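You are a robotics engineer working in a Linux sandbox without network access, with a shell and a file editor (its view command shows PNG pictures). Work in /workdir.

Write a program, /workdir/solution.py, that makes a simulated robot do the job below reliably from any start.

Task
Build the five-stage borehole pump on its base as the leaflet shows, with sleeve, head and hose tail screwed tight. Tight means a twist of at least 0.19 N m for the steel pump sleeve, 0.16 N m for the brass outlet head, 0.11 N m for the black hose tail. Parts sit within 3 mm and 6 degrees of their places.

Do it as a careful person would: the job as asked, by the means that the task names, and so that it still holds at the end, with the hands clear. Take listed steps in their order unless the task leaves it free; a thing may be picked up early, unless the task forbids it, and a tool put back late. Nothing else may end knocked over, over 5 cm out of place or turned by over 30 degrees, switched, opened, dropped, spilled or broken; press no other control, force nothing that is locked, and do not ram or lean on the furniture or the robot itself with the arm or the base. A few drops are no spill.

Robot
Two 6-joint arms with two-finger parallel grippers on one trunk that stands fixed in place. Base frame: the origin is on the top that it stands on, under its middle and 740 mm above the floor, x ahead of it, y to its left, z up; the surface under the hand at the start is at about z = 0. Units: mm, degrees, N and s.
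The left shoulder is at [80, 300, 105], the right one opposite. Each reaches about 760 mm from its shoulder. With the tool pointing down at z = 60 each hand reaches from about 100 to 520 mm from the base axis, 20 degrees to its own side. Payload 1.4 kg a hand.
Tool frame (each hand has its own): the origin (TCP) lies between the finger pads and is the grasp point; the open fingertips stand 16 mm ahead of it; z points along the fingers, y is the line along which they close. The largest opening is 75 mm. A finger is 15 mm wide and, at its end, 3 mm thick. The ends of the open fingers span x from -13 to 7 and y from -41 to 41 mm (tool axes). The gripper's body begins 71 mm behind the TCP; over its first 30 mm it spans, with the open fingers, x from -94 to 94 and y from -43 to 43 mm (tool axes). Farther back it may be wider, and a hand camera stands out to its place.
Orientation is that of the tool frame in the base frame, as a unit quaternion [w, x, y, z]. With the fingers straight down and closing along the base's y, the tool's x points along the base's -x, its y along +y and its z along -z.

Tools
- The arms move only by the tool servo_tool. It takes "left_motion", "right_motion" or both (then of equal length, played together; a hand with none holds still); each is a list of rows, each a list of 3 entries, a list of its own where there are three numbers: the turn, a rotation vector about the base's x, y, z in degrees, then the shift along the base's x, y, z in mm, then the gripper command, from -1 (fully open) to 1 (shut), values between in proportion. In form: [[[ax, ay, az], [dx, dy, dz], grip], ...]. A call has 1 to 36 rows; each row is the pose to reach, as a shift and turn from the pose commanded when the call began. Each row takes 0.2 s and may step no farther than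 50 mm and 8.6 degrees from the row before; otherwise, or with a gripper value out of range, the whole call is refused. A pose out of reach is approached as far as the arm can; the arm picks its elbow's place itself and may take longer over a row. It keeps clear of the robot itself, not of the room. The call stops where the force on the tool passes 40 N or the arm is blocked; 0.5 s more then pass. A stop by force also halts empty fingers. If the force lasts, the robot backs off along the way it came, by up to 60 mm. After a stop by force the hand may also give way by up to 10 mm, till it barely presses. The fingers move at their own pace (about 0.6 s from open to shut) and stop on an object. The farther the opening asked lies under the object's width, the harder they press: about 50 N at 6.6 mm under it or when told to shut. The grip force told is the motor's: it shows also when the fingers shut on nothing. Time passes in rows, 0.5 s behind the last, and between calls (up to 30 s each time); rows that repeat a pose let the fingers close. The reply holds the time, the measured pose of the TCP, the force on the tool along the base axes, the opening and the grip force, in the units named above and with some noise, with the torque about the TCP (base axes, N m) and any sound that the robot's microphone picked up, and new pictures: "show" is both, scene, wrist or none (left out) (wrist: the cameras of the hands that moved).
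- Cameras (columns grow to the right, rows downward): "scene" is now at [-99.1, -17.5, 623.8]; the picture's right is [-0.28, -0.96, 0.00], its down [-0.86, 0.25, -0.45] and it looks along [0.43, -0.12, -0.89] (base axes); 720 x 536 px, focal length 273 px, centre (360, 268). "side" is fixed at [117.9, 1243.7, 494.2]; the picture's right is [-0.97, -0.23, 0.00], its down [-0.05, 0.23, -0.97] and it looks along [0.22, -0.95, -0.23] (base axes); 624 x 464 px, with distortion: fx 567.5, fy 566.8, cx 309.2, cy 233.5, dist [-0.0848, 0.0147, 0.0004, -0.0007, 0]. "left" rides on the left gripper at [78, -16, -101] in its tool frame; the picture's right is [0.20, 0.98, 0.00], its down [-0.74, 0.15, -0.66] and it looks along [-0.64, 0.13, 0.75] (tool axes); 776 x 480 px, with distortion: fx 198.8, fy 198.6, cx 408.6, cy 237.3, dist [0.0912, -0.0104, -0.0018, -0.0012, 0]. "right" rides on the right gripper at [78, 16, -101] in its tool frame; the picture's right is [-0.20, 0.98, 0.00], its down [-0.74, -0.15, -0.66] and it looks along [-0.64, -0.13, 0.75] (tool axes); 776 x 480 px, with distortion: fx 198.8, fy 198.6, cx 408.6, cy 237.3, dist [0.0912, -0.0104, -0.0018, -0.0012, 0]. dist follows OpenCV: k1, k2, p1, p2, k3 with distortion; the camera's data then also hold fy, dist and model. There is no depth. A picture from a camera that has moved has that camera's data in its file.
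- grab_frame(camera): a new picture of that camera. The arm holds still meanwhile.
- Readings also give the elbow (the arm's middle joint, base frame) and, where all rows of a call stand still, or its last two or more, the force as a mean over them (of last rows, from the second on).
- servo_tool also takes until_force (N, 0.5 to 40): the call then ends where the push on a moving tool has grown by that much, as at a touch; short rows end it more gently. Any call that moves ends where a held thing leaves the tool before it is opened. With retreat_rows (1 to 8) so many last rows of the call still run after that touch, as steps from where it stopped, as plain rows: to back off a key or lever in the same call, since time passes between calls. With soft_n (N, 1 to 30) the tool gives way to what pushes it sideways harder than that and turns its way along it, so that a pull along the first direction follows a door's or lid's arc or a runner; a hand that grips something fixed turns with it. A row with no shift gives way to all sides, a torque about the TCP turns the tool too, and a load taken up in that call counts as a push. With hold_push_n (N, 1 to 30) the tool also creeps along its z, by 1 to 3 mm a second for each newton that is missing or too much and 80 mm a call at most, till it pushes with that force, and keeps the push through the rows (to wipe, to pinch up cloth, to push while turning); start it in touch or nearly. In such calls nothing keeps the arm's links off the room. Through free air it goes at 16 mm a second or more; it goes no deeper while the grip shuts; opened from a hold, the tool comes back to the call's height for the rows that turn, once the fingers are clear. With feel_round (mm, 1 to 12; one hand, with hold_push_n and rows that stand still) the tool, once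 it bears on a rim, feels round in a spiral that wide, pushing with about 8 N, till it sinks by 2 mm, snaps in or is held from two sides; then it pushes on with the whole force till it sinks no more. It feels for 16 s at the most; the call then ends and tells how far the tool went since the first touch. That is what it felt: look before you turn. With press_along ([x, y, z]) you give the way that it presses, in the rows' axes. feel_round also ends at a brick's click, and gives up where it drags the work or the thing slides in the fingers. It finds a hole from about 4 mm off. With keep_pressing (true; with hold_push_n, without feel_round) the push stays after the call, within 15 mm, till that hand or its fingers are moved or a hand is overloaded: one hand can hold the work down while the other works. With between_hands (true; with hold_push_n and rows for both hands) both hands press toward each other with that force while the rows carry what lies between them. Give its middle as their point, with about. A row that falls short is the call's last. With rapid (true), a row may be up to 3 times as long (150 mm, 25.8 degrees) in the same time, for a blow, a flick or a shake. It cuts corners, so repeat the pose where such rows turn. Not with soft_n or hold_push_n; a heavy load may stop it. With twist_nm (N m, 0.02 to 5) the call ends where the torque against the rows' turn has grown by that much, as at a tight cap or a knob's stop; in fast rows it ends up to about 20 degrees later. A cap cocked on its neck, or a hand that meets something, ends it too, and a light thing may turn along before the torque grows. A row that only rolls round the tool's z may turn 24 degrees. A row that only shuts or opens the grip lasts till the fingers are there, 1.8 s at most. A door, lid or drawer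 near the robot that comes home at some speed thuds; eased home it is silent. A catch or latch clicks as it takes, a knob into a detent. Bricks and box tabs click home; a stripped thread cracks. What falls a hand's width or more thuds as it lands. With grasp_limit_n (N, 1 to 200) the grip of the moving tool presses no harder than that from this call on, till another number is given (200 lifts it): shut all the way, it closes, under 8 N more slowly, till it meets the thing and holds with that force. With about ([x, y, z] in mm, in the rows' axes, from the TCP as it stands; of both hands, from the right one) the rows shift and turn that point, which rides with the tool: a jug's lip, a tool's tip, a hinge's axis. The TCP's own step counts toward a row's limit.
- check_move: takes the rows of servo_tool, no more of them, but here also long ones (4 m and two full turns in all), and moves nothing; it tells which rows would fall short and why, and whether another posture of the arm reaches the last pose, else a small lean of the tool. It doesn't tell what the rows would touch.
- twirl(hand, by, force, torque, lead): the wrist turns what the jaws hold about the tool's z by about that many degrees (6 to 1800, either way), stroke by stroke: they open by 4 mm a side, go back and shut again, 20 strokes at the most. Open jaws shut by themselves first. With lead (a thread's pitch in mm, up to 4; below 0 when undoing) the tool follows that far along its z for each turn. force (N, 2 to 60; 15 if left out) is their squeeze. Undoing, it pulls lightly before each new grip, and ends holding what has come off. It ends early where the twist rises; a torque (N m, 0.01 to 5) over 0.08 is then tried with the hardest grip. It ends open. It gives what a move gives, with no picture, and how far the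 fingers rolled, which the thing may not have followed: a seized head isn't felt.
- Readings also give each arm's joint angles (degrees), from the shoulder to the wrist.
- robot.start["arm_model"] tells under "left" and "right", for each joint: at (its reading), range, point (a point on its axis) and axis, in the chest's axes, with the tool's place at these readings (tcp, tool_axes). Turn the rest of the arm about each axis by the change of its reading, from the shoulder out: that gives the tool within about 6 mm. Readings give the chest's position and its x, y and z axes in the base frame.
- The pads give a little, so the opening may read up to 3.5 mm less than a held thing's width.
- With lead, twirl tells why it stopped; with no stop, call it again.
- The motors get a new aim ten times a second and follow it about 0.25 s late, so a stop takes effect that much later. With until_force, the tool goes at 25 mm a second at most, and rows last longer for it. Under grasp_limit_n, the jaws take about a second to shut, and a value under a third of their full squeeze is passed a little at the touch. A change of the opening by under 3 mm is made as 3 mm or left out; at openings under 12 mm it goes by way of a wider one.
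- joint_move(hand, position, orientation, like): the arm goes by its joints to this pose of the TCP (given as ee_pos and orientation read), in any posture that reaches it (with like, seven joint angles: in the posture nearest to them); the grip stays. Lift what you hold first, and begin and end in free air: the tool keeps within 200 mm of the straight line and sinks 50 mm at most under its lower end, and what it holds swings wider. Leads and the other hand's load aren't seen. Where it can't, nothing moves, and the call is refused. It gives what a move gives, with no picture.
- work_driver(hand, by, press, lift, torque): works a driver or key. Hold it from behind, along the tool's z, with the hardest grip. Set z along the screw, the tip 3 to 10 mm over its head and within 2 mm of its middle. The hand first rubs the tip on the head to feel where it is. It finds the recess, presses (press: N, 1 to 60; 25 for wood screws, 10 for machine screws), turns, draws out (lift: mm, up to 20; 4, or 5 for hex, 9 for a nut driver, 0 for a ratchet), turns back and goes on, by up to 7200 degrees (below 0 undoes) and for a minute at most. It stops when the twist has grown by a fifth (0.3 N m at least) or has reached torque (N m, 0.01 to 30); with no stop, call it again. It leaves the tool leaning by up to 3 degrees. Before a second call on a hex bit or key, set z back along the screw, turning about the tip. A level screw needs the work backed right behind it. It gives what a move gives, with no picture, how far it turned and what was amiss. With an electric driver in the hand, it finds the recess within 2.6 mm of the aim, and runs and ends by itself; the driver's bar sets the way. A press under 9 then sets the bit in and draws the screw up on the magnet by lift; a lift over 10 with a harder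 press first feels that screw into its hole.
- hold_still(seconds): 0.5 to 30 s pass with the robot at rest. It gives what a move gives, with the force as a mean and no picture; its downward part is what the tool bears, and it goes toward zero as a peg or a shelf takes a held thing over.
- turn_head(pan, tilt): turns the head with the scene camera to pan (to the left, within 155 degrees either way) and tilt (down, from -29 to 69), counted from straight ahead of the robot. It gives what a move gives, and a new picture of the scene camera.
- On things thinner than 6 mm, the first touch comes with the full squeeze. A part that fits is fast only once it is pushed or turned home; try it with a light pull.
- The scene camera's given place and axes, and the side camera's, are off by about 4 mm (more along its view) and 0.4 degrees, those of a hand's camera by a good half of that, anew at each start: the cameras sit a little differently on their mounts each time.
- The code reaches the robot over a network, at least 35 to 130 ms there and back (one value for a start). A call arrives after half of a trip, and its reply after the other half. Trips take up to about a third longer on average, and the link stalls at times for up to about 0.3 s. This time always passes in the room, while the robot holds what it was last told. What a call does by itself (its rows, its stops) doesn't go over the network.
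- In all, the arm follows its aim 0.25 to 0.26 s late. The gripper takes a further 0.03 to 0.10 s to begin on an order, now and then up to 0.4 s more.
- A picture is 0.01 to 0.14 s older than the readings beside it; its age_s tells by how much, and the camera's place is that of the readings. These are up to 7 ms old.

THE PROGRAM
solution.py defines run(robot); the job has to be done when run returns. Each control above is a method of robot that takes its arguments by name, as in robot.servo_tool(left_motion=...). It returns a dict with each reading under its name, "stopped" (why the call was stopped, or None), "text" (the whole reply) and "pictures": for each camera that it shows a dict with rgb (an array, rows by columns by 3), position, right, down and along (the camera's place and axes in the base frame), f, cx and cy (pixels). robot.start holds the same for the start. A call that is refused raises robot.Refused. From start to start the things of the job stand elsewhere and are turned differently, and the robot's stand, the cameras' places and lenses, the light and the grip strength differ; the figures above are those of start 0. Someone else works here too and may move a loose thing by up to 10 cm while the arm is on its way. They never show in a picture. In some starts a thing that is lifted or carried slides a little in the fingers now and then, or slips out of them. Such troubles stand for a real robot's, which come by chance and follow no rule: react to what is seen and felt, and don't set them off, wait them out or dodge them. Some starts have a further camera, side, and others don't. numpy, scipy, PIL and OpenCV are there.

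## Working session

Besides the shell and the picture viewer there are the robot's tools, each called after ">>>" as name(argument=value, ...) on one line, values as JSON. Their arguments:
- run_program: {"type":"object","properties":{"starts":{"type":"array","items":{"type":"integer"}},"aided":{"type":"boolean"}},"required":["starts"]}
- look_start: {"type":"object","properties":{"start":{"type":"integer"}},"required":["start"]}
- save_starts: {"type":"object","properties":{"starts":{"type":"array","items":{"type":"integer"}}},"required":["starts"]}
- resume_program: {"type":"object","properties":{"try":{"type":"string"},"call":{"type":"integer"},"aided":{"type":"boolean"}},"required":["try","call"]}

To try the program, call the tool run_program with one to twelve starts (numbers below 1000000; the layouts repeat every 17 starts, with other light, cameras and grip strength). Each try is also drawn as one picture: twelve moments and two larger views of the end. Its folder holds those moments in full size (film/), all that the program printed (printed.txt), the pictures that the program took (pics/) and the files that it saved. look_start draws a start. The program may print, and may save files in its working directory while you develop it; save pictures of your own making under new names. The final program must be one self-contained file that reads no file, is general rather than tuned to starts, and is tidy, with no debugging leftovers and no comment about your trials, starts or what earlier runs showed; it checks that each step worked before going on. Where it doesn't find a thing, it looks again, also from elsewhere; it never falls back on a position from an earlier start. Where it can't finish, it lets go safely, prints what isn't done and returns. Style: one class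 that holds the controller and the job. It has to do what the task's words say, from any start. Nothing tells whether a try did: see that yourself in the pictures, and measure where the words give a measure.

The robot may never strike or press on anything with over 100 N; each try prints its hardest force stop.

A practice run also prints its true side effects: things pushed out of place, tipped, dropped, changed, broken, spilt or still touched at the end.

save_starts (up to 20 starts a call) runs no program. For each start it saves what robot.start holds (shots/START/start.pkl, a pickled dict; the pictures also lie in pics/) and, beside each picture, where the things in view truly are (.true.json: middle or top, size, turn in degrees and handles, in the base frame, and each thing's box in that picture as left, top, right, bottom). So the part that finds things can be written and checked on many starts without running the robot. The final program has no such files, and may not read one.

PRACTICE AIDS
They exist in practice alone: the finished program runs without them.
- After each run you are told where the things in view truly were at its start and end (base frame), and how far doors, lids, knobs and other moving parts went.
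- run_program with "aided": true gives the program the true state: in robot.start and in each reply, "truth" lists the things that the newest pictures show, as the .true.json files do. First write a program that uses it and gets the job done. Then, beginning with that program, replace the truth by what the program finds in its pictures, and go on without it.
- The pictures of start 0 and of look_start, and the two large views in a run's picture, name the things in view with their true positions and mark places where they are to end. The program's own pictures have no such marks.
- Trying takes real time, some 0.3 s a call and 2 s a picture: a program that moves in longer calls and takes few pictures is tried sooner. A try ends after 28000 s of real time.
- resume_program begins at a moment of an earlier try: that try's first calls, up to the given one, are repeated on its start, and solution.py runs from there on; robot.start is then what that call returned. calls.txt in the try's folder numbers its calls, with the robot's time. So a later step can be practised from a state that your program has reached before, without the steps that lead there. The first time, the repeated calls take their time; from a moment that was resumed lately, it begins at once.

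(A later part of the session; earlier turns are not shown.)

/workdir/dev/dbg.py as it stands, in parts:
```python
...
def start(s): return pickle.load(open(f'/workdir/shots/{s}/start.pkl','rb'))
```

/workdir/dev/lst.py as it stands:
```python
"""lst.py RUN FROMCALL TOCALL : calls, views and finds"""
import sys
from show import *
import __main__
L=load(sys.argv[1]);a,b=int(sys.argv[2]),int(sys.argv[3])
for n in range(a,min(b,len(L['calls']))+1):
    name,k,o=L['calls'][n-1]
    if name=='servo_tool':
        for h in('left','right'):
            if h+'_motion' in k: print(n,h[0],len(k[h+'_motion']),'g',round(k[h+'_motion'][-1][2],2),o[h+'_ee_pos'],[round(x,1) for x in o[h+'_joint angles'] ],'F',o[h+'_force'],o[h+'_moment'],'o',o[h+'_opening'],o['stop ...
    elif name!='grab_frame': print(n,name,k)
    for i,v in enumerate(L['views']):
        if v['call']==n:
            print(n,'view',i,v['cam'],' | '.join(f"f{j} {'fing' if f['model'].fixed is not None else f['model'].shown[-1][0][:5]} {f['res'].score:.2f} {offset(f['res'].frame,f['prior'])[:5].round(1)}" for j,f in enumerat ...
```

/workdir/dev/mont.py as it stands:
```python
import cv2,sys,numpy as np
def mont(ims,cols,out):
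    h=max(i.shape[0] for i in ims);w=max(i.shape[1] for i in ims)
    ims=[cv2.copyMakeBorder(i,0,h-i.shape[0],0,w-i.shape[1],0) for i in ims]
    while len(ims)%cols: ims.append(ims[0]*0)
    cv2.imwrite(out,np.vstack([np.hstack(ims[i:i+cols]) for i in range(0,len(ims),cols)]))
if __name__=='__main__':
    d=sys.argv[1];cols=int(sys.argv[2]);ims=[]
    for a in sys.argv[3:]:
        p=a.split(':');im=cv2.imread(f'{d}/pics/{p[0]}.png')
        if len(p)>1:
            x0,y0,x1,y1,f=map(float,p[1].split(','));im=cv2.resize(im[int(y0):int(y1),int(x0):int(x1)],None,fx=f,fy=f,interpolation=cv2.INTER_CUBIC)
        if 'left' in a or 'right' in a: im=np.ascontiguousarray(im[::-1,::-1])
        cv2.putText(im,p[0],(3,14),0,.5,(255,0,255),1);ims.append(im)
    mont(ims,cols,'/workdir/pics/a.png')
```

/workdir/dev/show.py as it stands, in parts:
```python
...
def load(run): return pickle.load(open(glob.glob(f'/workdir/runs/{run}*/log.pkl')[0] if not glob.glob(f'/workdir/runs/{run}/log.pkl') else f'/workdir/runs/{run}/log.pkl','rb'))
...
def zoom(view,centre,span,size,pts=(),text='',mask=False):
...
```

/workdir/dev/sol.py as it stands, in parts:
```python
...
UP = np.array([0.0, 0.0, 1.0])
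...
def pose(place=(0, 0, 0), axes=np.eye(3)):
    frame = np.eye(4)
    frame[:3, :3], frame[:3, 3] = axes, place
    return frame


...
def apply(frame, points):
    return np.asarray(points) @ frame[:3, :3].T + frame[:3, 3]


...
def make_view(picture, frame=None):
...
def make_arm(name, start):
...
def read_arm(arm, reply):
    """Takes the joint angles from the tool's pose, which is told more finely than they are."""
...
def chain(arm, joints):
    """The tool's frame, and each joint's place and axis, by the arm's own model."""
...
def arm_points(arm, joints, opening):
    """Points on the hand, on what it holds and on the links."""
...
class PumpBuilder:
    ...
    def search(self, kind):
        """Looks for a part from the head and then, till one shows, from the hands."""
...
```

View /workdir/pics/a.png

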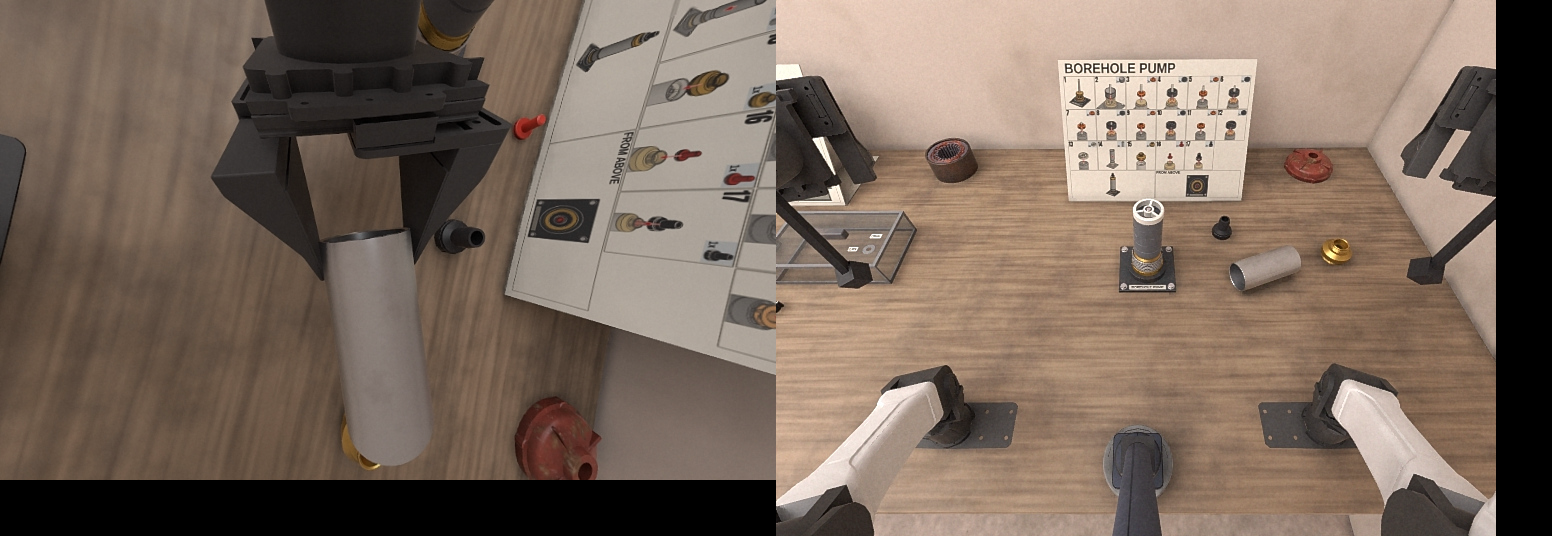

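```bash
cd /workdir/dev; cat > t69.py <<'E'
import pickle,glob,sys,numpy as np
from show import *
s=pickle.load(open('/workdir/shots/0/start.pkl','rb'))
arm=make_arm('left',s);v=make_view(s['pictures']['side'])
tool,pl,ax=chain(arm,arm.joints)
print(pl,ax)
P=arm_points(arm,arm.joints,75)
G=np.array([[x,pl[4][1]+30,z] for x in range(360,561,20) for z in range(200,421,20)],float)
im=zoom(v,pl[4]+[-60,0,0],460,900,[P,pl,G])
cv2.imwrite('/workdir/pics/a.png',im)
E
python3 t69.py
```

```text
[[ 60.   300.    64.  ]
 [ 80.   299.8  104.9 ]
 [190.66 298.7  344.68]
 [442.55 296.3  357.49]
 [481.83 296.   283.38]
 [442.33 296.02 248.19]] [[ 0.    0.   -1.  ]
 [ 0.01  1.    0.  ]
 [ 0.01  1.    0.  ]
 [ 0.01  1.    0.  ]
 [ 1.   -0.01 -0.  ]
 [ 0.    0.01  1.  ]]
```

View /workdir/pics/a.png

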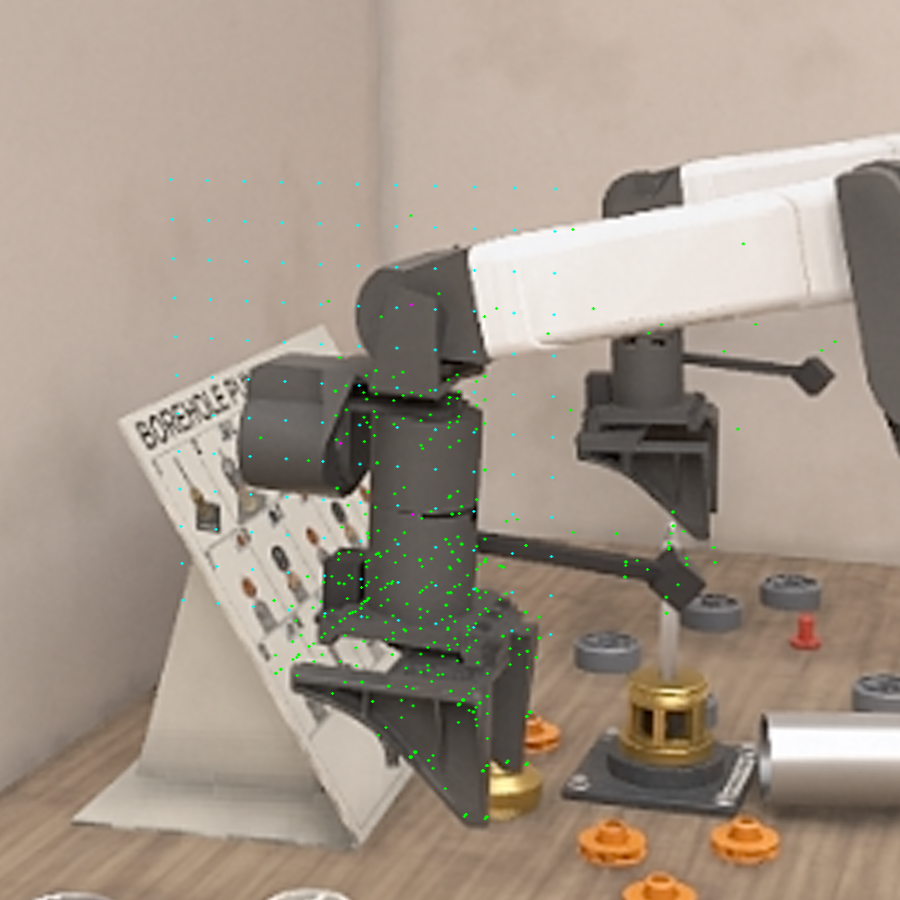

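```bash
cd /workdir/dev; python3 lst.py 034_start362 108 142 | cut -c1-200; python3 lst.py 034_start362 184 196 | cut -c1-200
```

```text
108 r 4 g 1.0 [392.3, -115.9, 55.8] [19.7, 20.0, 0.0, 98.5, 52.1, 55.5, -66.1] F [0.6, 1.2, -1.4] [0.01, -0.01, -0.01] o 52.7 
109 view 42 right f87 diffu 0.46 [ 0.9  0.1 -1.3 -0.   0.3]
110 r 16 g 1.0 [374.2, -29.0, 217.7] [40.6, 13.9, 0.0, 70.8, 62.5, 89.3, -1.0] F [-0.3, -0.3, -1.8] [0.02, -0.03, 0.05] o 52.7 
111 l 12 g -1.0 [310.7, 143.3, 159.5] [39.1, -36.8, 0.0, 139.9, 18.5, 106.7, 15.4] F [1.2, 0.9, 0.8] [0.05, 0.01, -0.07] o 74.5 
112 view 43 right f88 diffu 0.60 [-1.  -0.2  2.5  0.   1.5]
113 r 4 g 1.0 [372.6, -28.7, 201.6] [40.5, 11.2, 0.0, 78.5, 56.3, 88.6, -1.0] F [1.2, 0.4, 1.2] [-0.03, 0.01, -0.01] o 52.7 
114 view 44 right f89 diffu 0.59 [-0.1 -0.2  0.2  0.  -0. ] | f90 impel 0.59 [ 1.3 -1.7  2.   0.3  0.2]
115 r 7 g 1.0 [374.7, -32.6, 171.5] [40.0, 9.8, 0.0, 87.0, 49.3, 88.8, -1.8] F [1.1, 1.1, 0.6] [-0.02, -0.01, -0.06] o 52.7 
116 r 7 g 1.0 [371.9, -30.8, 142.4] [40.4, 9.1, 0.0, 94.6, 42.2, 88.8, -0.9] F [0.9, 1.9, 0.6] [0.0, 0.04, 0.03] o 52.7 
117 r 7 g 1.0 [373.3, -30.6, 111.4] [40.3, 9.8, 0.0, 100.8, 35.4, 88.7, -1.1] F [-0.2, 0.2, 0.7] [-0.03, 0.02, -0.03] o 52.7 
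118 r 2 g 1.0 [373.3, -31.3, 105.6] [40.3, 9.8, 0.0, 102.2, 33.8, 88.7, -1.4] F [1.0, 0.2, 0.7] [-0.02, 0.0, 0.0] o 52.7 
119 r 3 g 1.0 [373.1, -30.6, 97.3] [40.4, 10.1, 0.0, 103.8, 32.0, 88.8, -1.5] F [0.3, 0.1, 0.1] [-0.02, 0.05, 0.01] o 52.7 
120 view 45 right f91 diffu 0.49 [ 0.3 -0.1 -0.4 -0.  -0.3] | f92 impel 0.56 [-1.1  0.2 -1.   0.4 -0.4]
121 view 46 left f93 diffu 0.62 [ 0.8 -2.5  0.3  0.6  0.2] | f94 impel 0.51 [-0.7  0.3 -1.1  0.   0. ]
122 r 7 g 1.0 [373.3, -29.2, 90.2] [40.3, 10.4, 0.0, 105.1, 30.1, 88.4, -1.4] F [-4.3, -3.8, 8.7] [0.4, -0.54, 0.05] o 52.7 
123 r 4 g 1.0 [372.8, -32.3, 96.2] [40.3, 10.8, 0.0, 102.6, 33.6, 89.0, -1.5] F [-0.1, -1.9, -1.3] [0.01, 0.0, 0.0] o 52.7 
124 view 47 right f95 diffu 0.49 [-0.  -0.1 -0.  -0.   0.2] | f96 impel 0.54 [-0.7 -1.4  0.3  0.4 -0. ]
125 view 48 left f97 diffu 0.60 [ 1.  -1.5 -2.   0.2 -0.3] | f98 impel 0.52 [-0.6  0.3 -1.3  0.2 -0.1]
126 r 2 g 1.0 [374.0, -29.3, 97.8] [40.3, 10.7, 0.0, 102.7, 32.9, 88.4, -1.4] F [1.6, 0.6, 0.4] [-0.04, -0.02, 0.02] o 52.7 
127 view 49 right f99 diffu 0.48 [ 0.1 -0.  -0.1 -0.   0.3] | f100 impel 0.54 [-1.5  0.1  1.7  0.7 -0.3]
128 view 50 left f101 diffu 0.58 [ 3.7 -1.5 -2.   0.5 -0.6] | f102 impel 0.51 [-0.   0.6 -1.7  0.2  0. ]
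129 r 2 g 1.0 [372.9, -31.4, 97.1] [40.3, 10.7, 0.0, 102.7, 33.4, 88.8, -1.5] F [1.8, 0.6, -0.1] [0.03, -0.01, -0.02] o 52.7 
130 view 51 right f103 diffu 0.48 [-0.1 -0.1  0.2 -0.   0.3] | f104 impel 0.54 [-0.3 -0.9  0.9  0.4 -0.3]
131 view 52 left f105 diffu 0.61 [-0.3 -1.5 -1.9  0.3  0.1] | f106 impel 0.51 [-0.3  0.4 -1.7  0.2  0. ]
132 r 7 g 1.0 [375.6, -27.2, 91.8] [40.4, 10.5, 0.0, 104.8, 29.7, 88.5, -1.4] F [-2.5, -4.6, 9.0] [0.14, -0.02, 0.01] o 52.7 
133 r 4 g 1.0 [373.5, -30.4, 97.5] [40.2, 10.4, 0.0, 103.1, 32.6, 88.5, -1.4] F [-0.3, -0.9, -1.0] [0.02, -0.02, -0.05] o 52.7 
134 view 53 right f107 diffu 0.51 [-0.  -0.1  0.  -0.   0. ] | f108 impel 0.55 [-1.2 -1.   1.1  0.6 -0.2]
135 view 54 left f109 diffu 0.61 [ 2.1 -2.2 -2.1  0.1 -0.6] | f110 impel 0.51 [-0.2  0.3 -1.5  0.2 -0. ]
136 r 7 g 1.0 [374.3, -30.2, 90.3] [40.3, 10.4, 0.0, 105.1, 30.0, 88.9, -1.4] F [-5.4, -4.8, 9.1] [0.49, -0.53, 0.06] o 52.7 
137 r 4 g 1.0 [372.7, -30.0, 95.3] [40.2, 10.9, 0.0, 102.9, 33.0, 88.2, -1.5] F [-2.1, -1.4, -1.6] [0.04, -0.01, -0.02] o 52.7 
138 view 55 right f111 diffu 0.47 [-0.  -0.1 -0.  -0.   0.3] | f112 impel 0.54 [-1.7 -1.1  0.9  0.4 -0.1]
139 view 56 left f113 diffu 0.60 [ 2.1 -2.2 -1.8  0.2 -0.2] | f114 impel 0.53 [-0.   0.1 -1.4  0.3  0.1]
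140 r 7 g 1.0 [375.9, -27.2, 92.2] [40.3, 10.5, 0.0, 104.8, 29.7, 88.4, -1.3] F [-3.7, -2.6, 9.0] [-0.09, -0.07, -0.01] o 52.7 
141 r 4 g 1.0 [373.6, -29.2, 101.9] [40.3, 10.4, 0.0, 102.2, 33.5, 88.3, -1.4] F [0.2, -0.1, -1.5] [0.01, -0.02, -0.02] o 52.7 
142 view 57 right f115 diffu 0.46 [ 0.2  0.  -0.2 -0.1  0.1] | f116 impel 0.50 [-1.7 -1.1  1.6  0.6 -0.3]
184 r 4 g 1.0 [374.7, -29.1, 96.6] [40.5, 10.9, 0.0, 102.8, 32.6, 89.2, -1.4] F [-1.6, -1.6, -0.6] [0.02, -0.02, 0.06] o 52.7 
185 view 81 right f163 diffu 0.47 [-0.   0.  -0.  -0.1  0.2] | f164 impel 0.52 [-2.9  0.7  1.2  0.4 -0.2]
186 view 82 left f165 diffu 0.60 [ 2.1 -2.5 -2.7  0.5  0.3] | f166 impel 0.52 [ 0.3  0.6 -1.3  0.3  0. ]
187 r 2 g 1.0 [371.8, -26.3, 96.9] [40.9, 10.9, 0.0, 102.6, 32.9, 88.9, -0.9] F [-0.2, -1.2, -1.2] [0.01, -0.02, -0.01] o 52.7 
188 view 83 right f167 diffu 0.48 [ 0.  -0.1 -0.  -0.1 -0.1] | f168 impel 0.53 [-2.1 -1.   0.9  0.6 -0.2]
189 view 84 left f169 diffu 0.57 [ 2.9 -1.  -1.3  0.2 -0.2] | f170 impel 0.50 [ 0.3  0.4 -1.4  0.3  0. ]
190 r 7 g 1.0 [373.7, -25.9, 94.4] [40.9, 10.7, 0.0, 103.8, 31.0, 89.1, -0.8] F [-4.2, -3.0, 10.7] [-0.3, 0.08, -0.07] o 52.7 
191 l 5 g -1.0 [309.9, 142.8, 154.3] [39.4, -36.6, 0.0, 140.7, 17.9, 107.0, 15.6] F [0.5, 0.0, 0.4] [0.01, -0.01, 0.0] o 74.5 
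192 l 12 g -1.0 [320.2, 161.9, 171.9] [34.4, -36.7, 0.0, 136.6, 22.0, 105.1, 14.0] F [-0.1, -0.2, -0.4] [0.03, -0.05, 0.0] o 74.5 stopped in row 3 (right hand): the force on the tool passed its limit 
193 l 11 g -1.0 [265.0, 350.2, 355.4] [-13.7, -45.9, 0.0, 101.6, 53.5, 90.2, 0.6] F [-0.3, 0.0, -1.1] [-0.02, 0.01, -0.06] o 74.5 
194 r 7 g 1.0 [373.7, -27.2, 140.0] [40.7, 9.0, 0.0, 95.6, 40.3, 89.1, -0.9] F [0.7, -0.1, -1.1] [0.02, 0.0, -0.04] o 52.7 
195 r 7 g 1.0 [374.2, -28.1, 184.8] [40.7, 10.0, 0.0, 84.1, 51.0, 89.2, -1.0] F [-1.4, -0.9, -0.2] [0.0, 0.0, 0.02] o 52.7 
196 r 7 g 1.0 [373.4, -28.1, 226.8] [40.7, 12.4, 0.0, 71.5, 61.3, 89.1, -0.9] F [-1.7, -1.8, -2.3] [0.0, -0.02, 0.0] o 52.7 
```

```bash
cd /workdir/runs; python3 - <<'E'
import glob,re,collections
D=collections.defaultdict(list)
for f in sorted(glob.glob('03[04]_start*/out.txt')):
    kind=None
    for l in open(f):
        m=re.search(r'===== (\d+) (\w+)',l)
        if m: kind=(int(m[1]),m[2])
        m=re.search(r'pick \w h(\d+)',l)
        if m: h=m[1]
        m=re.search(r'enter (\w+) calls (\d+) rim ([\d.]+) \w \[([^\]]*)\]',l)
        if m: D[kind].append(f"{m[2]}{'!' if m[1]=='False' else ''}"+(f"/{float(m[4].split()[2]):.0f}h{h}" if kind[0]==2 else ''))
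for k in sorted(D): print(k,' '.join(D[k]))
E
cd ../dev; python3 - <<'E'
from show import *
L=load('034_start362')
for n in range(190,195):
    o=L['calls'][n-1][2];print(n,o['right_ee_pos'],o['right_force'],o['right_moment'],o['stopped'])
print([ (i,v['call'],v['cam']) for i,v in enumerate(L['views']) if 186<v['call']<200])
E
python3 show.py 034_start362 4 380 f167 f168 f169 f170 w83 w84
```

```text
(0, 'strainer') 10 10 10 4 10 4 7 4 4 4 10 10 10 4 10 10 10 10 10 10 7 7 10 10
(1, 'impeller') 4 4 4 7 7 7 4 4 10 4 7 7 4 4 10 4 4 10 4 4 4 10 4 10
(2, 'diffuser') 84!/81h42 4/72h42 4/72h42 4/71h42 4/74h42 4/72h42 7/73h42 4/72h42 4/72h42 4/71h42 10/71h42 4/73h42 4/71h42 4/72h42 4/72h42 10/72h42 10/71h42 72!/80h36 10/72h42 4/72h42 10/72h42 4/72h42 4/72h42 4/71h42 4/72h42 4/72h42
(3, 'impeller') 7 7 4 4 10 4 4 4 10 10 4 4 4 7 4 7 4 10 4 4 4 10 4 10 10
(4, 'diffuser') 4 10 4 4 10 4 4 4 4 10 10 7 4 10 4 4 10 10 10 10 4 10 4 4
(5, 'impeller') 4 7 4 4 4 7 10 4 10 4 7 7 7 4 4 10 4 10 4 10 7 10 4 4 7 7
(6, 'diffuser') 4 10 20 10 10 4 4 4 10 4 4 10 4 4 10 10 4 4 7 4 4 10 4 10
(7, 'impeller') 4 4 4 4 4 10 4 4 7 4 7 4 4 10 4 4 7 4 4 4 4 7 10 7
(8, 'diffuser') 4 10 7 4 4 4 10 4 24 10 4 7 10 4 7 24 10 7 10 7 4 4 4 4
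(9, 'impeller') 4 4 4 7 10 8 4 4 4 7 7 7 7 10 7 4 4 10 4 10 7 7 7 4 4
(10, 'diffuser') 4 4 4 7 4 4 7 7 4 7 4 10 4 14 10 21 7 10 4 10 4 38 4 10
(11, 'spider') 16 7 4 12 23 4 4 4 4 29 4 7 10 10 8 15 7 7 14 4 4 10 4 7 7
(12, 'sleeve') 4 4 4 69! 72! 75! 87! 72! 78! 66! 4 10 7 4 10 4 4 7 7 10 7 10 4 4 7 7 20 4 7 10 8 7 4 4 4 10 4 10
(13, 'head') 12 9 9 12 6 9 12 12 9 9 9 6 12 12 6 6 30 9 6 9 9 12 9 9 12 12 12 9 9 6 15
(14, 'valve') 7 4 4 12 7 4 10 4 4 10 4 4 10 10 7 4 4 10 4 10 7 4
(15, 'tail') 6 6 30 9 6 6 9 12 6 9 6 12 9 18 18 12 12 9 6 6 6 6
190 [373.7, -25.9, 94.4] [-4.2, -3.0, 10.7] [-0.3, 0.08, -0.07] None
191 [373.8, -25.9, 94.4] [-3.8, -2.5, 10.6] [-0.31, 0.06, -0.04] None
192 [374.3, -26.3, 92.7] [-0.6, -0.1, 0.0] [0.01, -0.03, 0.02] stopped in row 3 (right hand): the force on the tool passed its limit at 40 N (the readings are from after the stop); the commanded pose is now the measured one
193 [374.3, -26.4, 92.7] [0.1, -0.2, -0.3] [-0.03, -0.03, 0.02] None
194 [373.7, -27.2, 140.0] [0.7, -0.1, -1.1] [0.02, 0.0, -0.04] None
[(83, 188, 'right'), (84, 189, 'left'), (85, 198, 'right')]
```

View /workdir/pics/a.png

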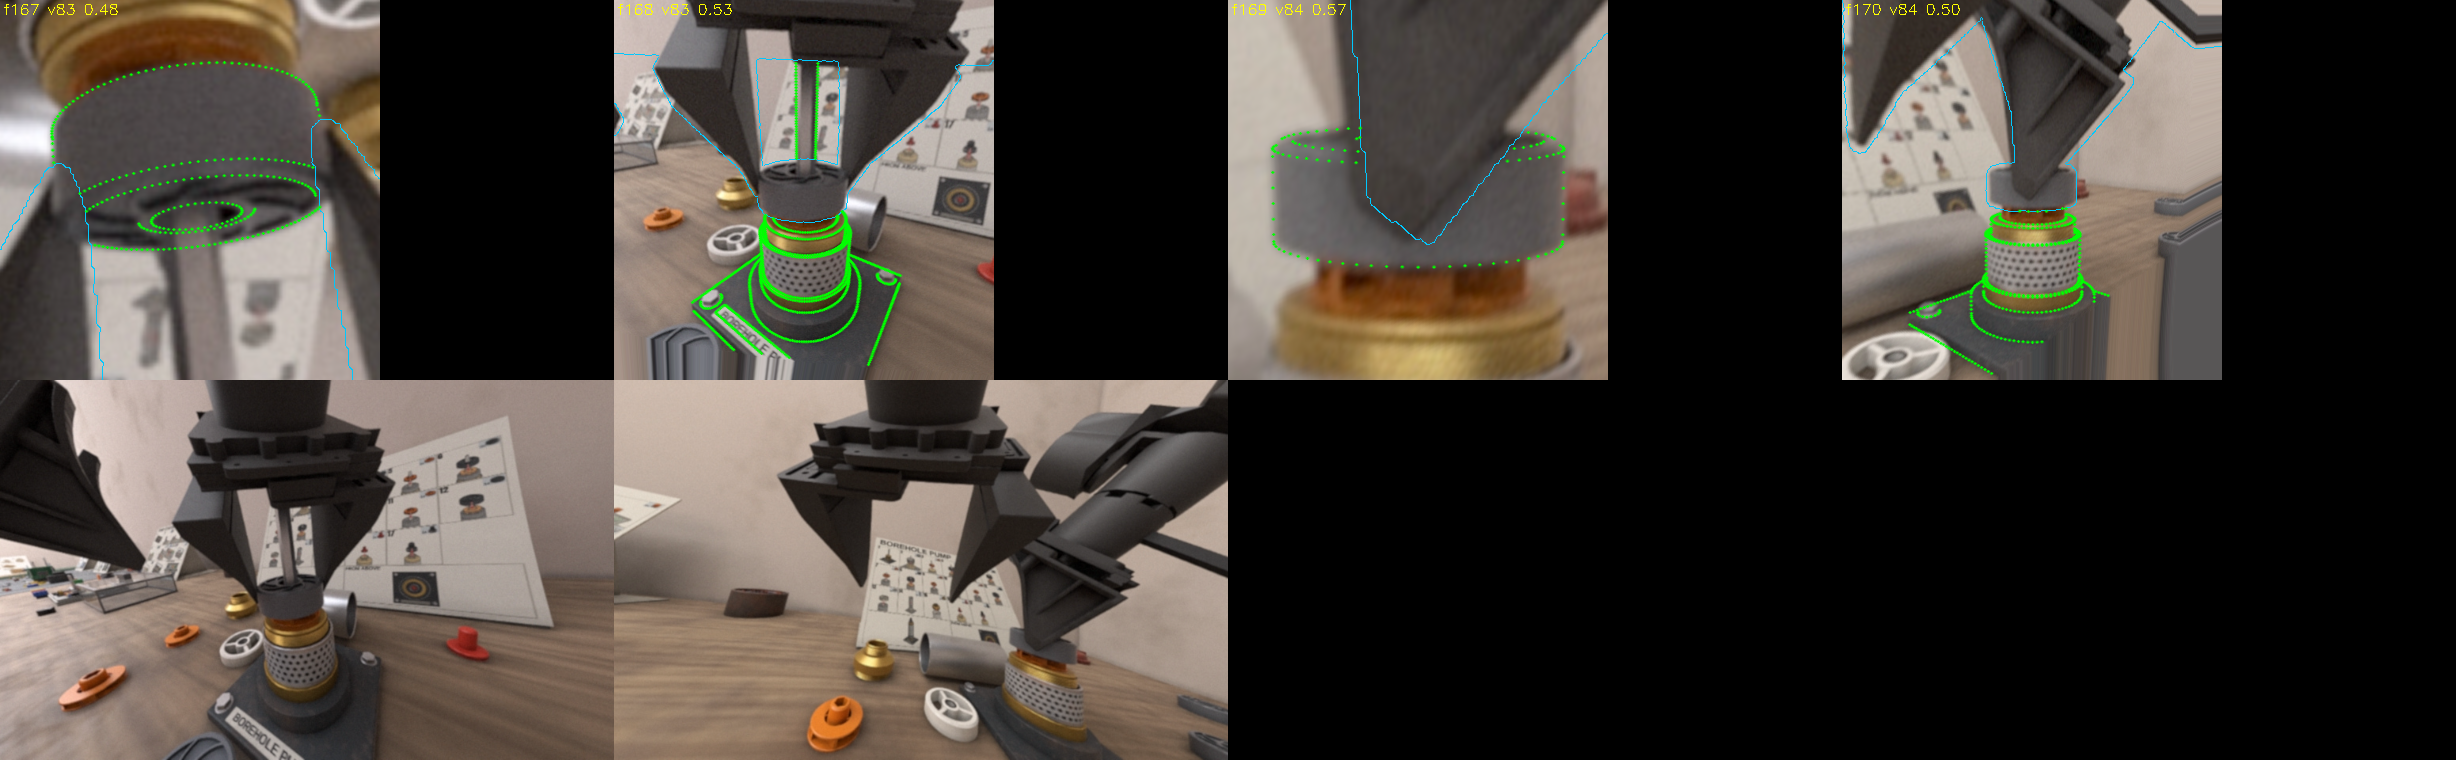

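```bash
cd /workdir/dev; grep -n -A8 "===== 2 diffuser" ../runs/030_start343/out.txt | cut -c1-150 | head -12; python3 lst.py 030_start343 100 135 | cut -c1-190;  python3 show.py 030_start343 4 380 v46:130:130 v47:130:130
```

```text
11:[96 192s v39 f52] ===== 2 diffuser  
12-[99 201s v40 f52]  pick r h42 c19 diffuser [ 381. -244.   10.] t0 b0 s1.63
13-[200 355s v92 f153]   enter False calls 84 rim 78.7 r [ 3.3  0.1 80.8] tilt [-1.3  0.1] F [-5.7  1.5 10.3] o 52.6
14-[200 355s v92 f153] TROUBLE it doesn't find its way in
15-[207 369s v92 f153]   draw_off True r [  1.   -0.9 193.3] tilt [-0.  0.] F [-2.  -0.5 -1.5] o 52.6
16-[213 384s v93 f154]  SET DOWN diffuser [ 360. -450.   10.] t0 b0 s2.00
17:[214 387s v93 f154] ===== 2 diffuser  
18-[215 387s v94 f154]  pick r h42 c22 diffuser [ 479. -198.   10.] t0 b0 s1.55
19-[236 436s v100 f163]   enter True calls 4 rim 78.7 r [ 0.   1.6 72.2] tilt [-0.7 -0.3] F [-6.6  0.   5.6] o 52.8
20-[240 439s v102 f167]   inspect [ 0.5 -0.6  1.1 -0.2  0.1] 3.0 
21-[240 439s v102 f167] ===== 3 impeller  
22-[243 448s v103 f167]  pick r h40 c18 impeller [177.   2.   9.] t0 b0 s1.71
100 r 13 g -1.0 [382.1, -239.2, 71.6] [10.5, -14.5, 0.0, 138.4, 11.6, 89.9, 1.3] F [0.3, 0.5, 1.1] [-0.05, 0.0, 0.05] o 75.0 
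101 view 41 right f53 diffu 0.60 [-2.8  0.2 -3.3 -0.4  0.8]
102 r 5 g -0.97 [381.5, -240.4, 34.7] [10.8, -10.0, 0.0, 143.9, 2.3, 90.8, 0.7] F [-0.7, 0.1, 1.5] [0.01, 0.01, 0.01] o 75.0 
103 r 4 g -0.97 [380.7, -238.7, 26.1] [10.7, -8.8, 0.0, 145.1, -0.1, 90.0, 0.8] F [-0.1, -0.3, 1.5] [-0.03, 0.03, 0.01] o 75.0 
104 r 3 g 1.0 [380.8, -239.2, 25.9] [10.7, -8.8, 0.0, 145.1, -0.1, 90.1, 0.7] F [0.1, 0.3, 0.4] [-0.02, 0.0, -0.01] o 52.8 
105 r 5 g 1.0 [379.1, -239.4, 39.8] [10.8, -11.0, 0.0, 143.0, 4.7, 90.3, 0.7] F [0.2, -0.4, -2.8] [0.03, 0.0, 0.0] o 52.8 
106 r 4 g 1.0 [379.0, -241.2, 64.9] [10.7, -13.9, 0.0, 138.8, 11.9, 90.7, 0.7] F [0.8, 0.3, -2.2] [0.0, -0.01, -0.03] o 52.8 
107 view 42 right f54 diffu 0.62 [-0.6 -0.  -0.7 -0.   0.3]
108 r 14 g 1.0 [362.6, -15.2, 228.0] [43.0, 2.9, 0.0, 86.9, 45.6, 89.8, 1.3] F [-1.1, -1.3, -1.5] [0.0, 0.0, 0.0] o 52.6 
109 l 12 g -0.08 [327.9, 156.0, 131.4] [34.3, -30.0, 0.0, 139.4, 17.6, 104.2, 11.6] F [0.3, 0.4, 1.5] [0.03, 0.02, -0.02] o 40.8 
110 view 43 right f55 diffu 0.65 [ 0.8 -0.1 -0.  -0.  -4.4]
111 r 4 g 1.0 [366.5, -16.9, 216.1] [43.0, 6.7, 0.0, 83.1, 50.0, 90.8, 0.6] F [-1.4, -1.8, -1.8] [0.0, -0.04, -0.03] o 52.6 
112 view 44 right f56 diffu 0.64 [-0.1 -0.2  0.1 -0.  -0.1] | f57 impel 0.62 [ 1.9 -0.8  2.1 -0.2  0.4]
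113 r 7 g 1.0 [367.8, -15.7, 188.3] [42.8, 5.8, 0.0, 90.5, 43.3, 90.4, 0.9] F [1.4, 2.2, 0.5] [-0.06, -0.02, -0.02] o 52.6 
114 r 7 g 1.0 [367.3, -14.2, 160.4] [43.0, 5.6, 0.0, 97.2, 37.0, 90.4, 1.0] F [2.0, 0.8, 0.8] [-0.02, -0.03, -0.02] o 52.6 
115 r 7 g 1.0 [367.7, -14.4, 131.9] [42.9, 5.8, 0.0, 103.5, 30.3, 90.3, 1.0] F [-1.0, 0.5, 0.8] [-0.01, 0.01, 0.0] o 52.6 
116 r 3 g 1.0 [367.4, -14.8, 121.1] [42.9, 6.0, 0.0, 105.6, 28.0, 90.4, 0.6] F [-0.3, 0.2, 0.7] [0.04, 0.0, -0.02] o 52.6 
117 r 3 g 1.0 [366.2, -13.4, 113.1] [42.9, 6.4, 0.0, 107.0, 26.5, 89.8, 1.0] F [-0.3, -0.2, 1.7] [-0.02, 0.01, 0.02] o 52.6 
118 view 45 right f58 diffu 0.54 [-0.1 -0.3  0.2 -0.1 -0.1] | f59 impel 0.62 [-1.2 -0.2 -1.6  0.2  0.2]
119 view 46 left f60 diffu 0.67 [ 1.6 -0.3 -0.1  0.9 -0.2] | f61 impel 0.68 [-0.2  0.7 -2.   0.3  0.3]
120 r 2 g 1.0 [366.6, -15.3, 110.8] [42.9, 7.1, 0.0, 106.2, 27.7, 90.3, 1.0] F [-0.8, -0.3, -0.6] [0.05, 0.03, 0.02] o 52.6 
121 view 47 right f62 diffu 0.52 [-0.1 -0.3  0.1 -0.1  0.5] | f63 impel 0.62 [-0.  -0.8  0.5  0.1  0. ]
122 view 48 left f64 diffu 0.74 [ 1.  -1.6 -3.   0.6  0.3] | f65 impel 0.70 [ 0.5  0.6 -2.5  0.3  0.4]
123 r 2 g 1.0 [369.2, -14.9, 113.0] [42.7, 6.8, 0.0, 106.5, 26.7, 90.1, 0.4] F [1.5, 0.9, 0.9] [-0.04, -0.01, -0.04] o 52.6 
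124 view 49 right f66 diffu 0.52 [-0.1 -0.3  0.1 -0.1  0.3] | f67 impel 0.62 [-1.3 -0.7  1.5  0.3  0.1]
125 view 50 left f68 diffu 0.71 [ 1.8 -0.4 -3.2  0.4  0.1] | f69 impel 0.69 [ 0.   0.5 -2.2  0.3  0.4]
126 r 7 g 1.0 [368.8, -12.4, 108.9] [43.0, 6.4, 0.0, 108.5, 23.9, 90.4, 1.0] F [-3.4, -3.4, 9.3] [0.25, -0.1, 0.06] o 52.6 
127 r 4 g 1.0 [367.3, -15.5, 112.2] [42.6, 6.8, 0.0, 106.5, 27.3, 89.9, 0.8] F [-1.3, -1.1, -1.0] [0.02, 0.0, 0.02] o 52.6 
128 view 51 right f70 diffu 0.53 [-0.1 -0.3  0.1 -0.   0.2] | f71 impel 0.63 [-0.9 -0.2 -0.2  0.2  0.2]
129 view 52 left f72 diffu 0.75 [ 0.1 -1.1 -2.1  0.5  0.3] | f73 impel 0.68 [-0.4  0.6 -2.2  0.4  0.4]
130 r 2 g 1.0 [368.5, -13.5, 114.1] [42.9, 6.7, 0.0, 106.4, 26.8, 90.4, 0.9] F [0.5, 0.4, -0.3] [-0.03, 0.04, 0.04] o 52.6 
131 view 53 right f74 diffu 0.52 [-0.1 -0.3  0.1 -0.1  0.2] | f75 impel 0.60 [-2.4  0.2  0.9  0.   0.1]
132 view 54 left f76 diffu 0.76 [ 1.5 -1.  -2.8  1.   0.3] | f77 impel 0.69 [-0.3  0.4 -2.2  0.3  0.4]
133 r 2 g 1.0 [366.4, -14.8, 111.8] [42.9, 7.0, 0.0, 106.2, 27.7, 90.2, 0.9] F [-0.1, -1.1, -1.5] [0.04, -0.01, -0.01] o 52.6 
134 view 55 right f78 diffu 0.53 [ 0.  -0.3 -0.  -0.   0.5] | f79 impel 0.60 [-1.5 -0.4  0.3  0.1  0.2]
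135 view 56 left f80 diffu 0.72 [ 0.9 -0.9 -1.6  0.6  0.1] | f81 impel 0.69 [ 0.3  0.4 -2.   0.4  0.3]
```

```bash
cd /workdir/dev; cat > t70.py <<'E'
"""where is the shaft tip in the tool frame at each peck of the first diffuser"""
import pickle,glob,sys,re,numpy as np
from show import *
for run in sorted(glob.glob('/workdir/runs/03[04]_start*')):
    T=open(run+'/out.txt').read()
    m=re.search(r'===== 2 diffuser.*?\[(\d+) [^\]]*\]   enter (\w+) calls (\d+) rim [\d.]+ (\w) \[([^\]]*)\]',T,re.S)
    n,ok,c,h,p=int(m[1]),m[2],int(m[3]),m[4],np.array(m[5].split(),float)
    L=pickle.load(open(run+'/log.pkl','rb'))
    f=min((f for f in glob.glob(run+'/state_*') if int(f.split('_')[-2])<=n),key=lambda f:n-int(f.split('_')[-2]))
    st,_=pickle.load(open(f,'rb'));arm=st['arms'][h=='r'];read_arm(arm,L['calls'][n-1][2])
    hold_=[f for f in L['finds'] if L['views'][f['view']]['call']<n and np.allclose(f['frame'],arm.mount)][-1]
    fr=hold_['res'].frame@pose(UP*hold_['model'].shown[0][1])
    tip=apply(fr,UP*(177.3-p[2]))
    print(run[-3:],ok,c,p,'foot in tool',fr[:3,3].round(1),'tip in tool',tip.round(1),'F',arm.force,arm.moment)
E
python3 t70.py
```

```text
343 False 84 [ 3.3  0.1 80.8] foot in tool [ 8.8 -0.3 18.3] tip in tool [-49.8  -0.5 -58.4] F [-5.3 -2.7 10.3] [-0.15 -0.12  0.03]
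344 True 4 [-0.2  0.4 71.7] foot in tool [11.2 -0.2 16.7] tip in tool [-60.2   0.1 -61.1] F [-4.8 -2.7  6. ] [ 0.3  -0.47  0.03]
346 True 4 [ 0.1 -0.3 71.4] foot in tool [ 9.8 -0.3 17.9] tip in tool [-61.    0.1 -60.8] F [-4.2 -3.5  7.5] [ 0.4  -0.18  0.02]
347 True 4 [-0.2 -0.1 73.6] foot in tool [10.  -0.3 18.2] tip in tool [-59.5  -0.3 -58.8] F [-5.6 -4.7  6.5] [ 0.43 -0.52  0.01]
348 True 4 [-0.2 -0.4 72.3] foot in tool [ 9.1 -0.3 17.7] tip in tool [-60.9  -0.3 -60.6] F [-4.8 -4.5  6.4] [ 0.33 -0.5   0.02]
349 True 7 [ 0.4  1.7 73.2] foot in tool [ 9.4 -0.4 17.5] tip in tool [-60.4  -0.3 -59.8] F [-4.2 -2.9  6. ] [ 0.33 -0.43 -0.05]
351 True 4 [-0.1 -0.6 72.3] foot in tool [ 9.9 -0.4 16.9] tip in tool [-60.2  -0.2 -61.2] F [-4.3 -5.1  5.9] [ 0.52 -0.49  0.04]
352 True 4 [-0.5  0.  71.9] foot in tool [11.4 -0.3 17.6] tip in tool [-58.9  -0.3 -60.9] F [-5.  -4.2  5.8] [ 0.38 -0.47  0.04]
353 True 4 [-0.8  0.6 71.4] foot in tool [ 9.1 -0.2 18.5] tip in tool [-61.9  -0.4 -60.1] F [-5.6 -3.8  7.4] [ 0.4  -0.53 -0.02]
354 True 10 [ 0.8  1.1 71.1] foot in tool [11.4 -0.4 18.6] tip in tool [-62.9  -0.4 -57.4] F [-1.8 -1.6  5. ] [-0.11  0.07 -0.03]
355 True 4 [-1.1  0.6 72.8] foot in tool [ 8.4 -0.3 17.2] tip in tool [-60.9   0.  -61. ] F [-5.9 -2.6  6. ] [ 0.2  -0.63  0.02]
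356 True 4 [ 0.7 -0.8 70.9] foot in tool [11.   0.2 19.8] tip in tool [-60.9   0.2 -58.7] F [-0.4  2.3  6.3] [ 0.16  0.14 -0.08]
357 True 4 [ 0.8 -1.1 71.6] foot in tool [10.3 -0.3 18. ] tip in tool [-60.9  -0.2 -60.1] F [-3.  -1.1  6. ] [-0.1   0.17  0.03]
358 True 4 [ 1.1  0.9 72.1] foot in tool [10.9  0.1 19.9] tip in tool [-61.1   0.3 -56.9] F [-0.1 -0.3  5. ] [0.15 0.07 0.02]
359 True 10 [ 1.5 -0.7 71.6] foot in tool [ 9.2 -0.3 18.5] tip in tool [-61.6  -0.4 -60. ] F [-2.6 -1.1  5. ] [-0.15  0.1   0.02]
360 True 10 [ 0.2 -0.1 71. ] foot in tool [10.1 -0.2 18.4] tip in tool [-61.   -0.1 -60.6] F [-1.5  0.6  3. ] [-0.06  0.08  0.06]
362 False 72 [ 2.2  0.6 80.2] foot in tool [ 9.6 -0.1 19.7] tip in tool [-49.4  -0.3 -57.4] F [-4.2 -3.  10.7] [-0.3   0.08 -0.07]
363 True 4 [-0.4  0.8 72.2] foot in tool [11.1 -0.2 20.7] tip in tool [-57.5  -0.4 -58.9] F [-3.9 -3.1  5.2] [ 0.31 -0.28  0.02]
365 True 10 [ 0.5 -0.8 71.5] foot in tool [ 9.6 -0.2 19.2] tip in tool [-61.3  -0.1 -59.3] F [-1.6 -1.3  4.4] [0.02 0.13 0.04]
367 True 4 [ 0.4  0.3 71.7] foot in tool [ 9.3  0.2 18. ] tip in tool [-61.7  -0.  -60.2] F [-5.3  4.1  7. ] [-0.34 -0.6  -0.02]
368 True 4 [-0.7 -0.1 72.3] foot in tool [ 7.7 -0.3 17.8] tip in tool [-62.   -0.4 -60.7] F [-4.7 -3.5  7.4] [ 0.36 -0.5   0.05]
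370 True 4 [ 0.7  0.5 71.3] foot in tool [10.  -0.1 18. ] tip in tool [-60.9  -0.1 -60.9] F [ 0.2 -0.9  2.3] [-0.06  0.04  0.02]
372 True 4 [ 0.7  0.9 72.2] foot in tool [10.  -0.2 17.3] tip in tool [-60.7  -0.1 -60.5] F [-5.9 -2.   6.4] [ 0.16 -0.51  0.01]
373 True 4 [ 0.6 -0.8 71.8] foot in tool [10.7  0.1 18.4] tip in tool [-60.9   0.1 -59.1] F [-1.7  1.9  5.1] [0.12 0.09 0.01]
```

```bash
cd /workdir/dev; python3 lst.py 034_start367 218 238 | cut -c1-170; python3 lst.py 034_start368 145 164 | cut -c1-170
```

```text
218 view 80 left f112 impel 0.74 [-0.1  0.3 -1.5 -1.8 -0.6] | f113 diffu 0.64 [-1.4  0.5 -1.8  0.9 -0.2]
219 r 2 g 1.0 [362.2, 75.6, 220.3] [49.7, 20.1, 0.0, 66.6, 50.8, 87.8, 7.3] F [-1.6, -1.1, -1.2] [0.05, -0.02, -0.01] o 16.0 
220 view 81 right f114 impel 0.71 [ 0.3 -0.1 -0.1 -0.  -1.8] | f115 diffu 0.61 [ 1.9  2.1 -0.3 -0.4  0.5]
221 view 82 left f116 impel 0.75 [-0.7 -1.8 -1.7 -2.6  0.1] | f117 diffu 0.65 [-1.6  1.  -1.5  1.  -0.1]
222 r 10 g 1.0 [362.9, 77.8, 201.3] [49.9, 19.1, 0.0, 72.6, 45.6, 88.1, 7.6] F [1.5, 1.6, 1.2] [-0.04, 0.03, 0.02] o 16.0 
223 r 3 g 1.0 [362.5, 77.2, 199.1] [49.8, 17.7, 0.0, 75.7, 42.7, 87.8, 7.7] F [-0.7, 1.2, 4.0] [-0.04, 0.02, 0.02] o 16.0 
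224 r 9 g 1.0 [362.6, 75.6, 197.8] [47.5, 18.3, 0.0, 75.0, 43.5, 78.8, -2.1] F [-3.4, -3.1, 2.2] [-0.03, -0.01, -0.02] o 16.0 
225 r 9 g 1.0 [363.1, 74.1, 197.1] [45.5, 20.5, 0.0, 71.7, 47.2, 70.6, -12.6] F [-2.9, -2.0, 1.8] [-0.02, -0.02, -0.02] o 16.0 
226 r 9 g 1.0 [364.2, 73.6, 186.4] [43.8, 24.8, 0.0, 66.8, 53.0, 63.4, -23.3] F [-3.0, -1.8, -1.7] [0.0, -0.03, 0.02] o 16.0 
227 r 8 g 1.0 [363.3, 73.4, 179.8] [43.9, 21.5, 0.0, 74.3, 45.9, 63.3, -23.4] F [1.1, -0.2, 7.2] [-0.33, 0.46, 0.14] o 16.0 
228 r 7 g 1.0 [362.8, 74.1, 177.7] [43.7, 20.8, 0.0, 76.1, 44.1, 62.7, -23.2] F [-1.5, -3.9, 12.8] [-0.41, 0.29, 0.14] o 16.0 
229 r 12 g 1.0 [361.7, 75.5, 182.1] [45.1, 21.3, 0.0, 73.7, 46.1, 67.4, -17.7] F [-1.1, -2.6, 2.2] [-0.04, 0.02, 0.59] o 16.0 
230 r 4 g 1.0 [362.1, 74.9, 182.3] [45.0, 19.5, 0.0, 77.0, 42.6, 67.8, -16.5] F [1.3, -0.4, 5.8] [-0.2, 0.31, 0.48] o 16.0 
231 r 11 g 1.0 [361.6, 76.8, 182.3] [46.6, 20.0, 0.0, 75.5, 43.8, 73.4, -10.5] F [-0.3, -1.7, -2.3] [0.03, 0.09, 0.63] o 15.7 
232 r 4 g 1.0 [363.6, 74.8, 182.7] [46.3, 18.4, 0.0, 78.5, 40.6, 73.7, -9.6] F [1.2, 0.4, 4.6] [-0.22, 0.22, 0.58] o 16.0 
233 r 13 g 1.0 [360.9, 77.7, 183.1] [48.2, 18.6, 0.0, 77.6, 41.5, 79.7, -3.4] F [1.5, -1.1, -4.3] [-0.01, 0.28, 0.77] o 16.0 
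234 r 5 g 1.0 [361.7, 76.8, 182.7] [48.1, 17.3, 0.0, 80.1, 38.9, 79.9, -2.7] F [2.4, -0.3, 4.1] [-0.26, 0.29, 0.67] o 16.0 
235 r 13 g 1.0 [360.9, 78.9, 182.8] [49.7, 18.3, 0.0, 78.0, 40.9, 85.9, 4.5] F [1.6, -1.1, -2.3] [-0.05, 0.17, 0.61] o 15.7 
236 r 4 g 1.0 [361.5, 78.1, 183.0] [49.7, 16.6, 0.0, 81.2, 37.5, 86.2, 5.4] F [0.6, 0.4, 4.3] [-0.21, 0.18, 0.38] o 15.7 
237 r 13 g 1.0 [360.8, 80.1, 182.6] [51.0, 18.7, 0.0, 77.2, 41.6, 91.1, 10.8] F [0.9, -1.9, -2.6] [0.02, 0.36, 0.83] o 16.0 
238 r 5 g 1.0 [360.9, 79.6, 182.9] [51.1, 16.9, 0.0, 80.5, 38.3, 91.6, 11.3] F [0.3, -0.8, 4.4] [-0.19, 0.26, 0.68] o 16.0 
145 l 7 g 1.0 [371.6, -10.9, 188.5] [44.2, 12.2, 0.0, 82.4, 46.8, 87.1, -3.3] F [0.2, -1.0, 1.1] [0.02, 0.02, 0.01] o 16.0 
146 l 3 g 1.0 [372.3, -11.6, 184.8] [44.1, 11.4, 0.0, 84.6, 44.5, 86.9, -3.2] F [-2.2, 2.4, 8.1] [0.1, 0.08, -0.01] o 16.0 
147 l 9 g 1.0 [370.6, -12.7, 185.1] [46.5, 11.8, 0.0, 83.8, 45.4, 95.5, 7.2] F [-3.6, 2.6, 3.2] [0.03, 0.03, -0.03] o 16.0 
148 l 9 g 1.0 [370.4, -12.8, 184.8] [48.6, 13.2, 0.0, 81.7, 48.0, 103.5, 17.3] F [-2.9, 2.8, 1.9] [-0.02, 0.03, 0.01] o 16.0 
149 l 9 g 1.0 [369.9, -13.9, 177.7] [50.8, 17.0, 0.0, 77.4, 53.4, 111.6, 28.7] F [-1.2, 0.3, -0.2] [0.01, 0.01, -0.02] o 16.0 
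150 l 7 g 1.0 [371.2, -12.2, 167.4] [50.6, 14.4, 0.0, 84.1, 46.9, 111.7, 27.9] F [-1.8, -2.2, 6.9] [0.55, 0.17, 0.23] o 16.0 
151 l 7 g 1.0 [371.0, -12.7, 156.7] [50.7, 14.6, 0.0, 86.1, 45.1, 112.0, 28.4] F [-4.8, 3.3, 7.0] [0.12, -0.09, 0.07] o 16.0 
152 l 7 g 1.0 [370.9, -12.4, 141.3] [50.8, 15.0, 0.0, 89.0, 42.4, 112.1, 28.6] F [-4.3, 2.5, 5.3] [0.07, -0.07, 0.04] o 16.0 
153 l 7 g 1.0 [370.8, -12.7, 126.6] [50.7, 15.1, 0.0, 92.2, 39.1, 112.0, 28.4] F [-3.2, 0.7, 5.7] [0.09, -0.09, 0.05] o 16.0 
154 l 5 g 1.0 [370.7, -12.6, 125.2] [50.7, 15.1, 0.0, 92.4, 38.9, 112.0, 28.4] F [-5.2, 1.6, 11.3] [0.29, 0.0, 0.12] o 16.0 
155 l 11 g 1.0 [370.8, -12.4, 125.7] [49.4, 14.5, 0.0, 93.0, 37.9, 107.5, 23.6] F [1.0, -4.7, 0.2] [0.36, 0.08, 0.76] o 16.0 
156 l 4 g 1.0 [371.2, -12.5, 124.3] [49.4, 13.5, 0.0, 95.0, 35.6, 107.2, 22.5] F [-2.2, -2.0, 8.1] [0.42, 0.23, 0.68] o 16.0 
157 l 13 g 1.0 [371.9, -12.4, 125.8] [47.8, 13.3, 0.0, 94.8, 35.4, 101.4, 15.7] F [0.4, -2.9, -2.7] [0.25, 0.05, 0.68] o 15.8 
158 l 4 g 1.0 [371.5, -12.6, 124.7] [47.9, 12.0, 0.0, 97.3, 32.4, 101.3, 15.1] F [-1.6, -1.3, 5.3] [0.3, 0.21, 0.63] o 16.0 
159 l 13 g 1.0 [372.0, -12.1, 125.4] [46.0, 12.0, 0.0, 96.8, 32.8, 95.1, 8.7] F [-0.3, -2.8, -4.0] [0.29, -0.02, 0.8] o 16.2 
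160 l 5 g 1.0 [372.1, -12.2, 124.4] [46.1, 11.6, 0.0, 97.9, 31.5, 94.9, 8.2] F [-4.6, 0.4, 9.7] [0.31, 0.2, 0.71] o 16.2 
161 l 13 g 1.0 [372.4, -11.9, 125.6] [44.3, 11.7, 0.0, 97.4, 32.0, 88.5, 0.6] F [0.7, -4.1, -4.7] [0.13, -0.01, 0.58] o 16.0 
162 l 4 g 1.0 [372.2, -12.5, 124.3] [44.4, 11.1, 0.0, 98.8, 30.3, 88.4, 0.1] F [-4.0, 1.4, 8.7] [0.22, 0.16, 0.45] o 16.0 
163 l 13 g 1.0 [372.5, -12.1, 125.3] [43.0, 12.1, 0.0, 96.9, 32.5, 83.2, -5.9] F [-1.1, -2.1, -1.6] [0.25, 0.01, 0.77] o 16.0 
164 l 5 g 1.0 [372.5, -12.3, 124.6] [42.9, 11.5, 0.0, 98.3, 30.8, 82.8, -6.3] F [-4.7, 0.7, 8.4] [0.31, 0.04, 0.66] o 16.0 
```

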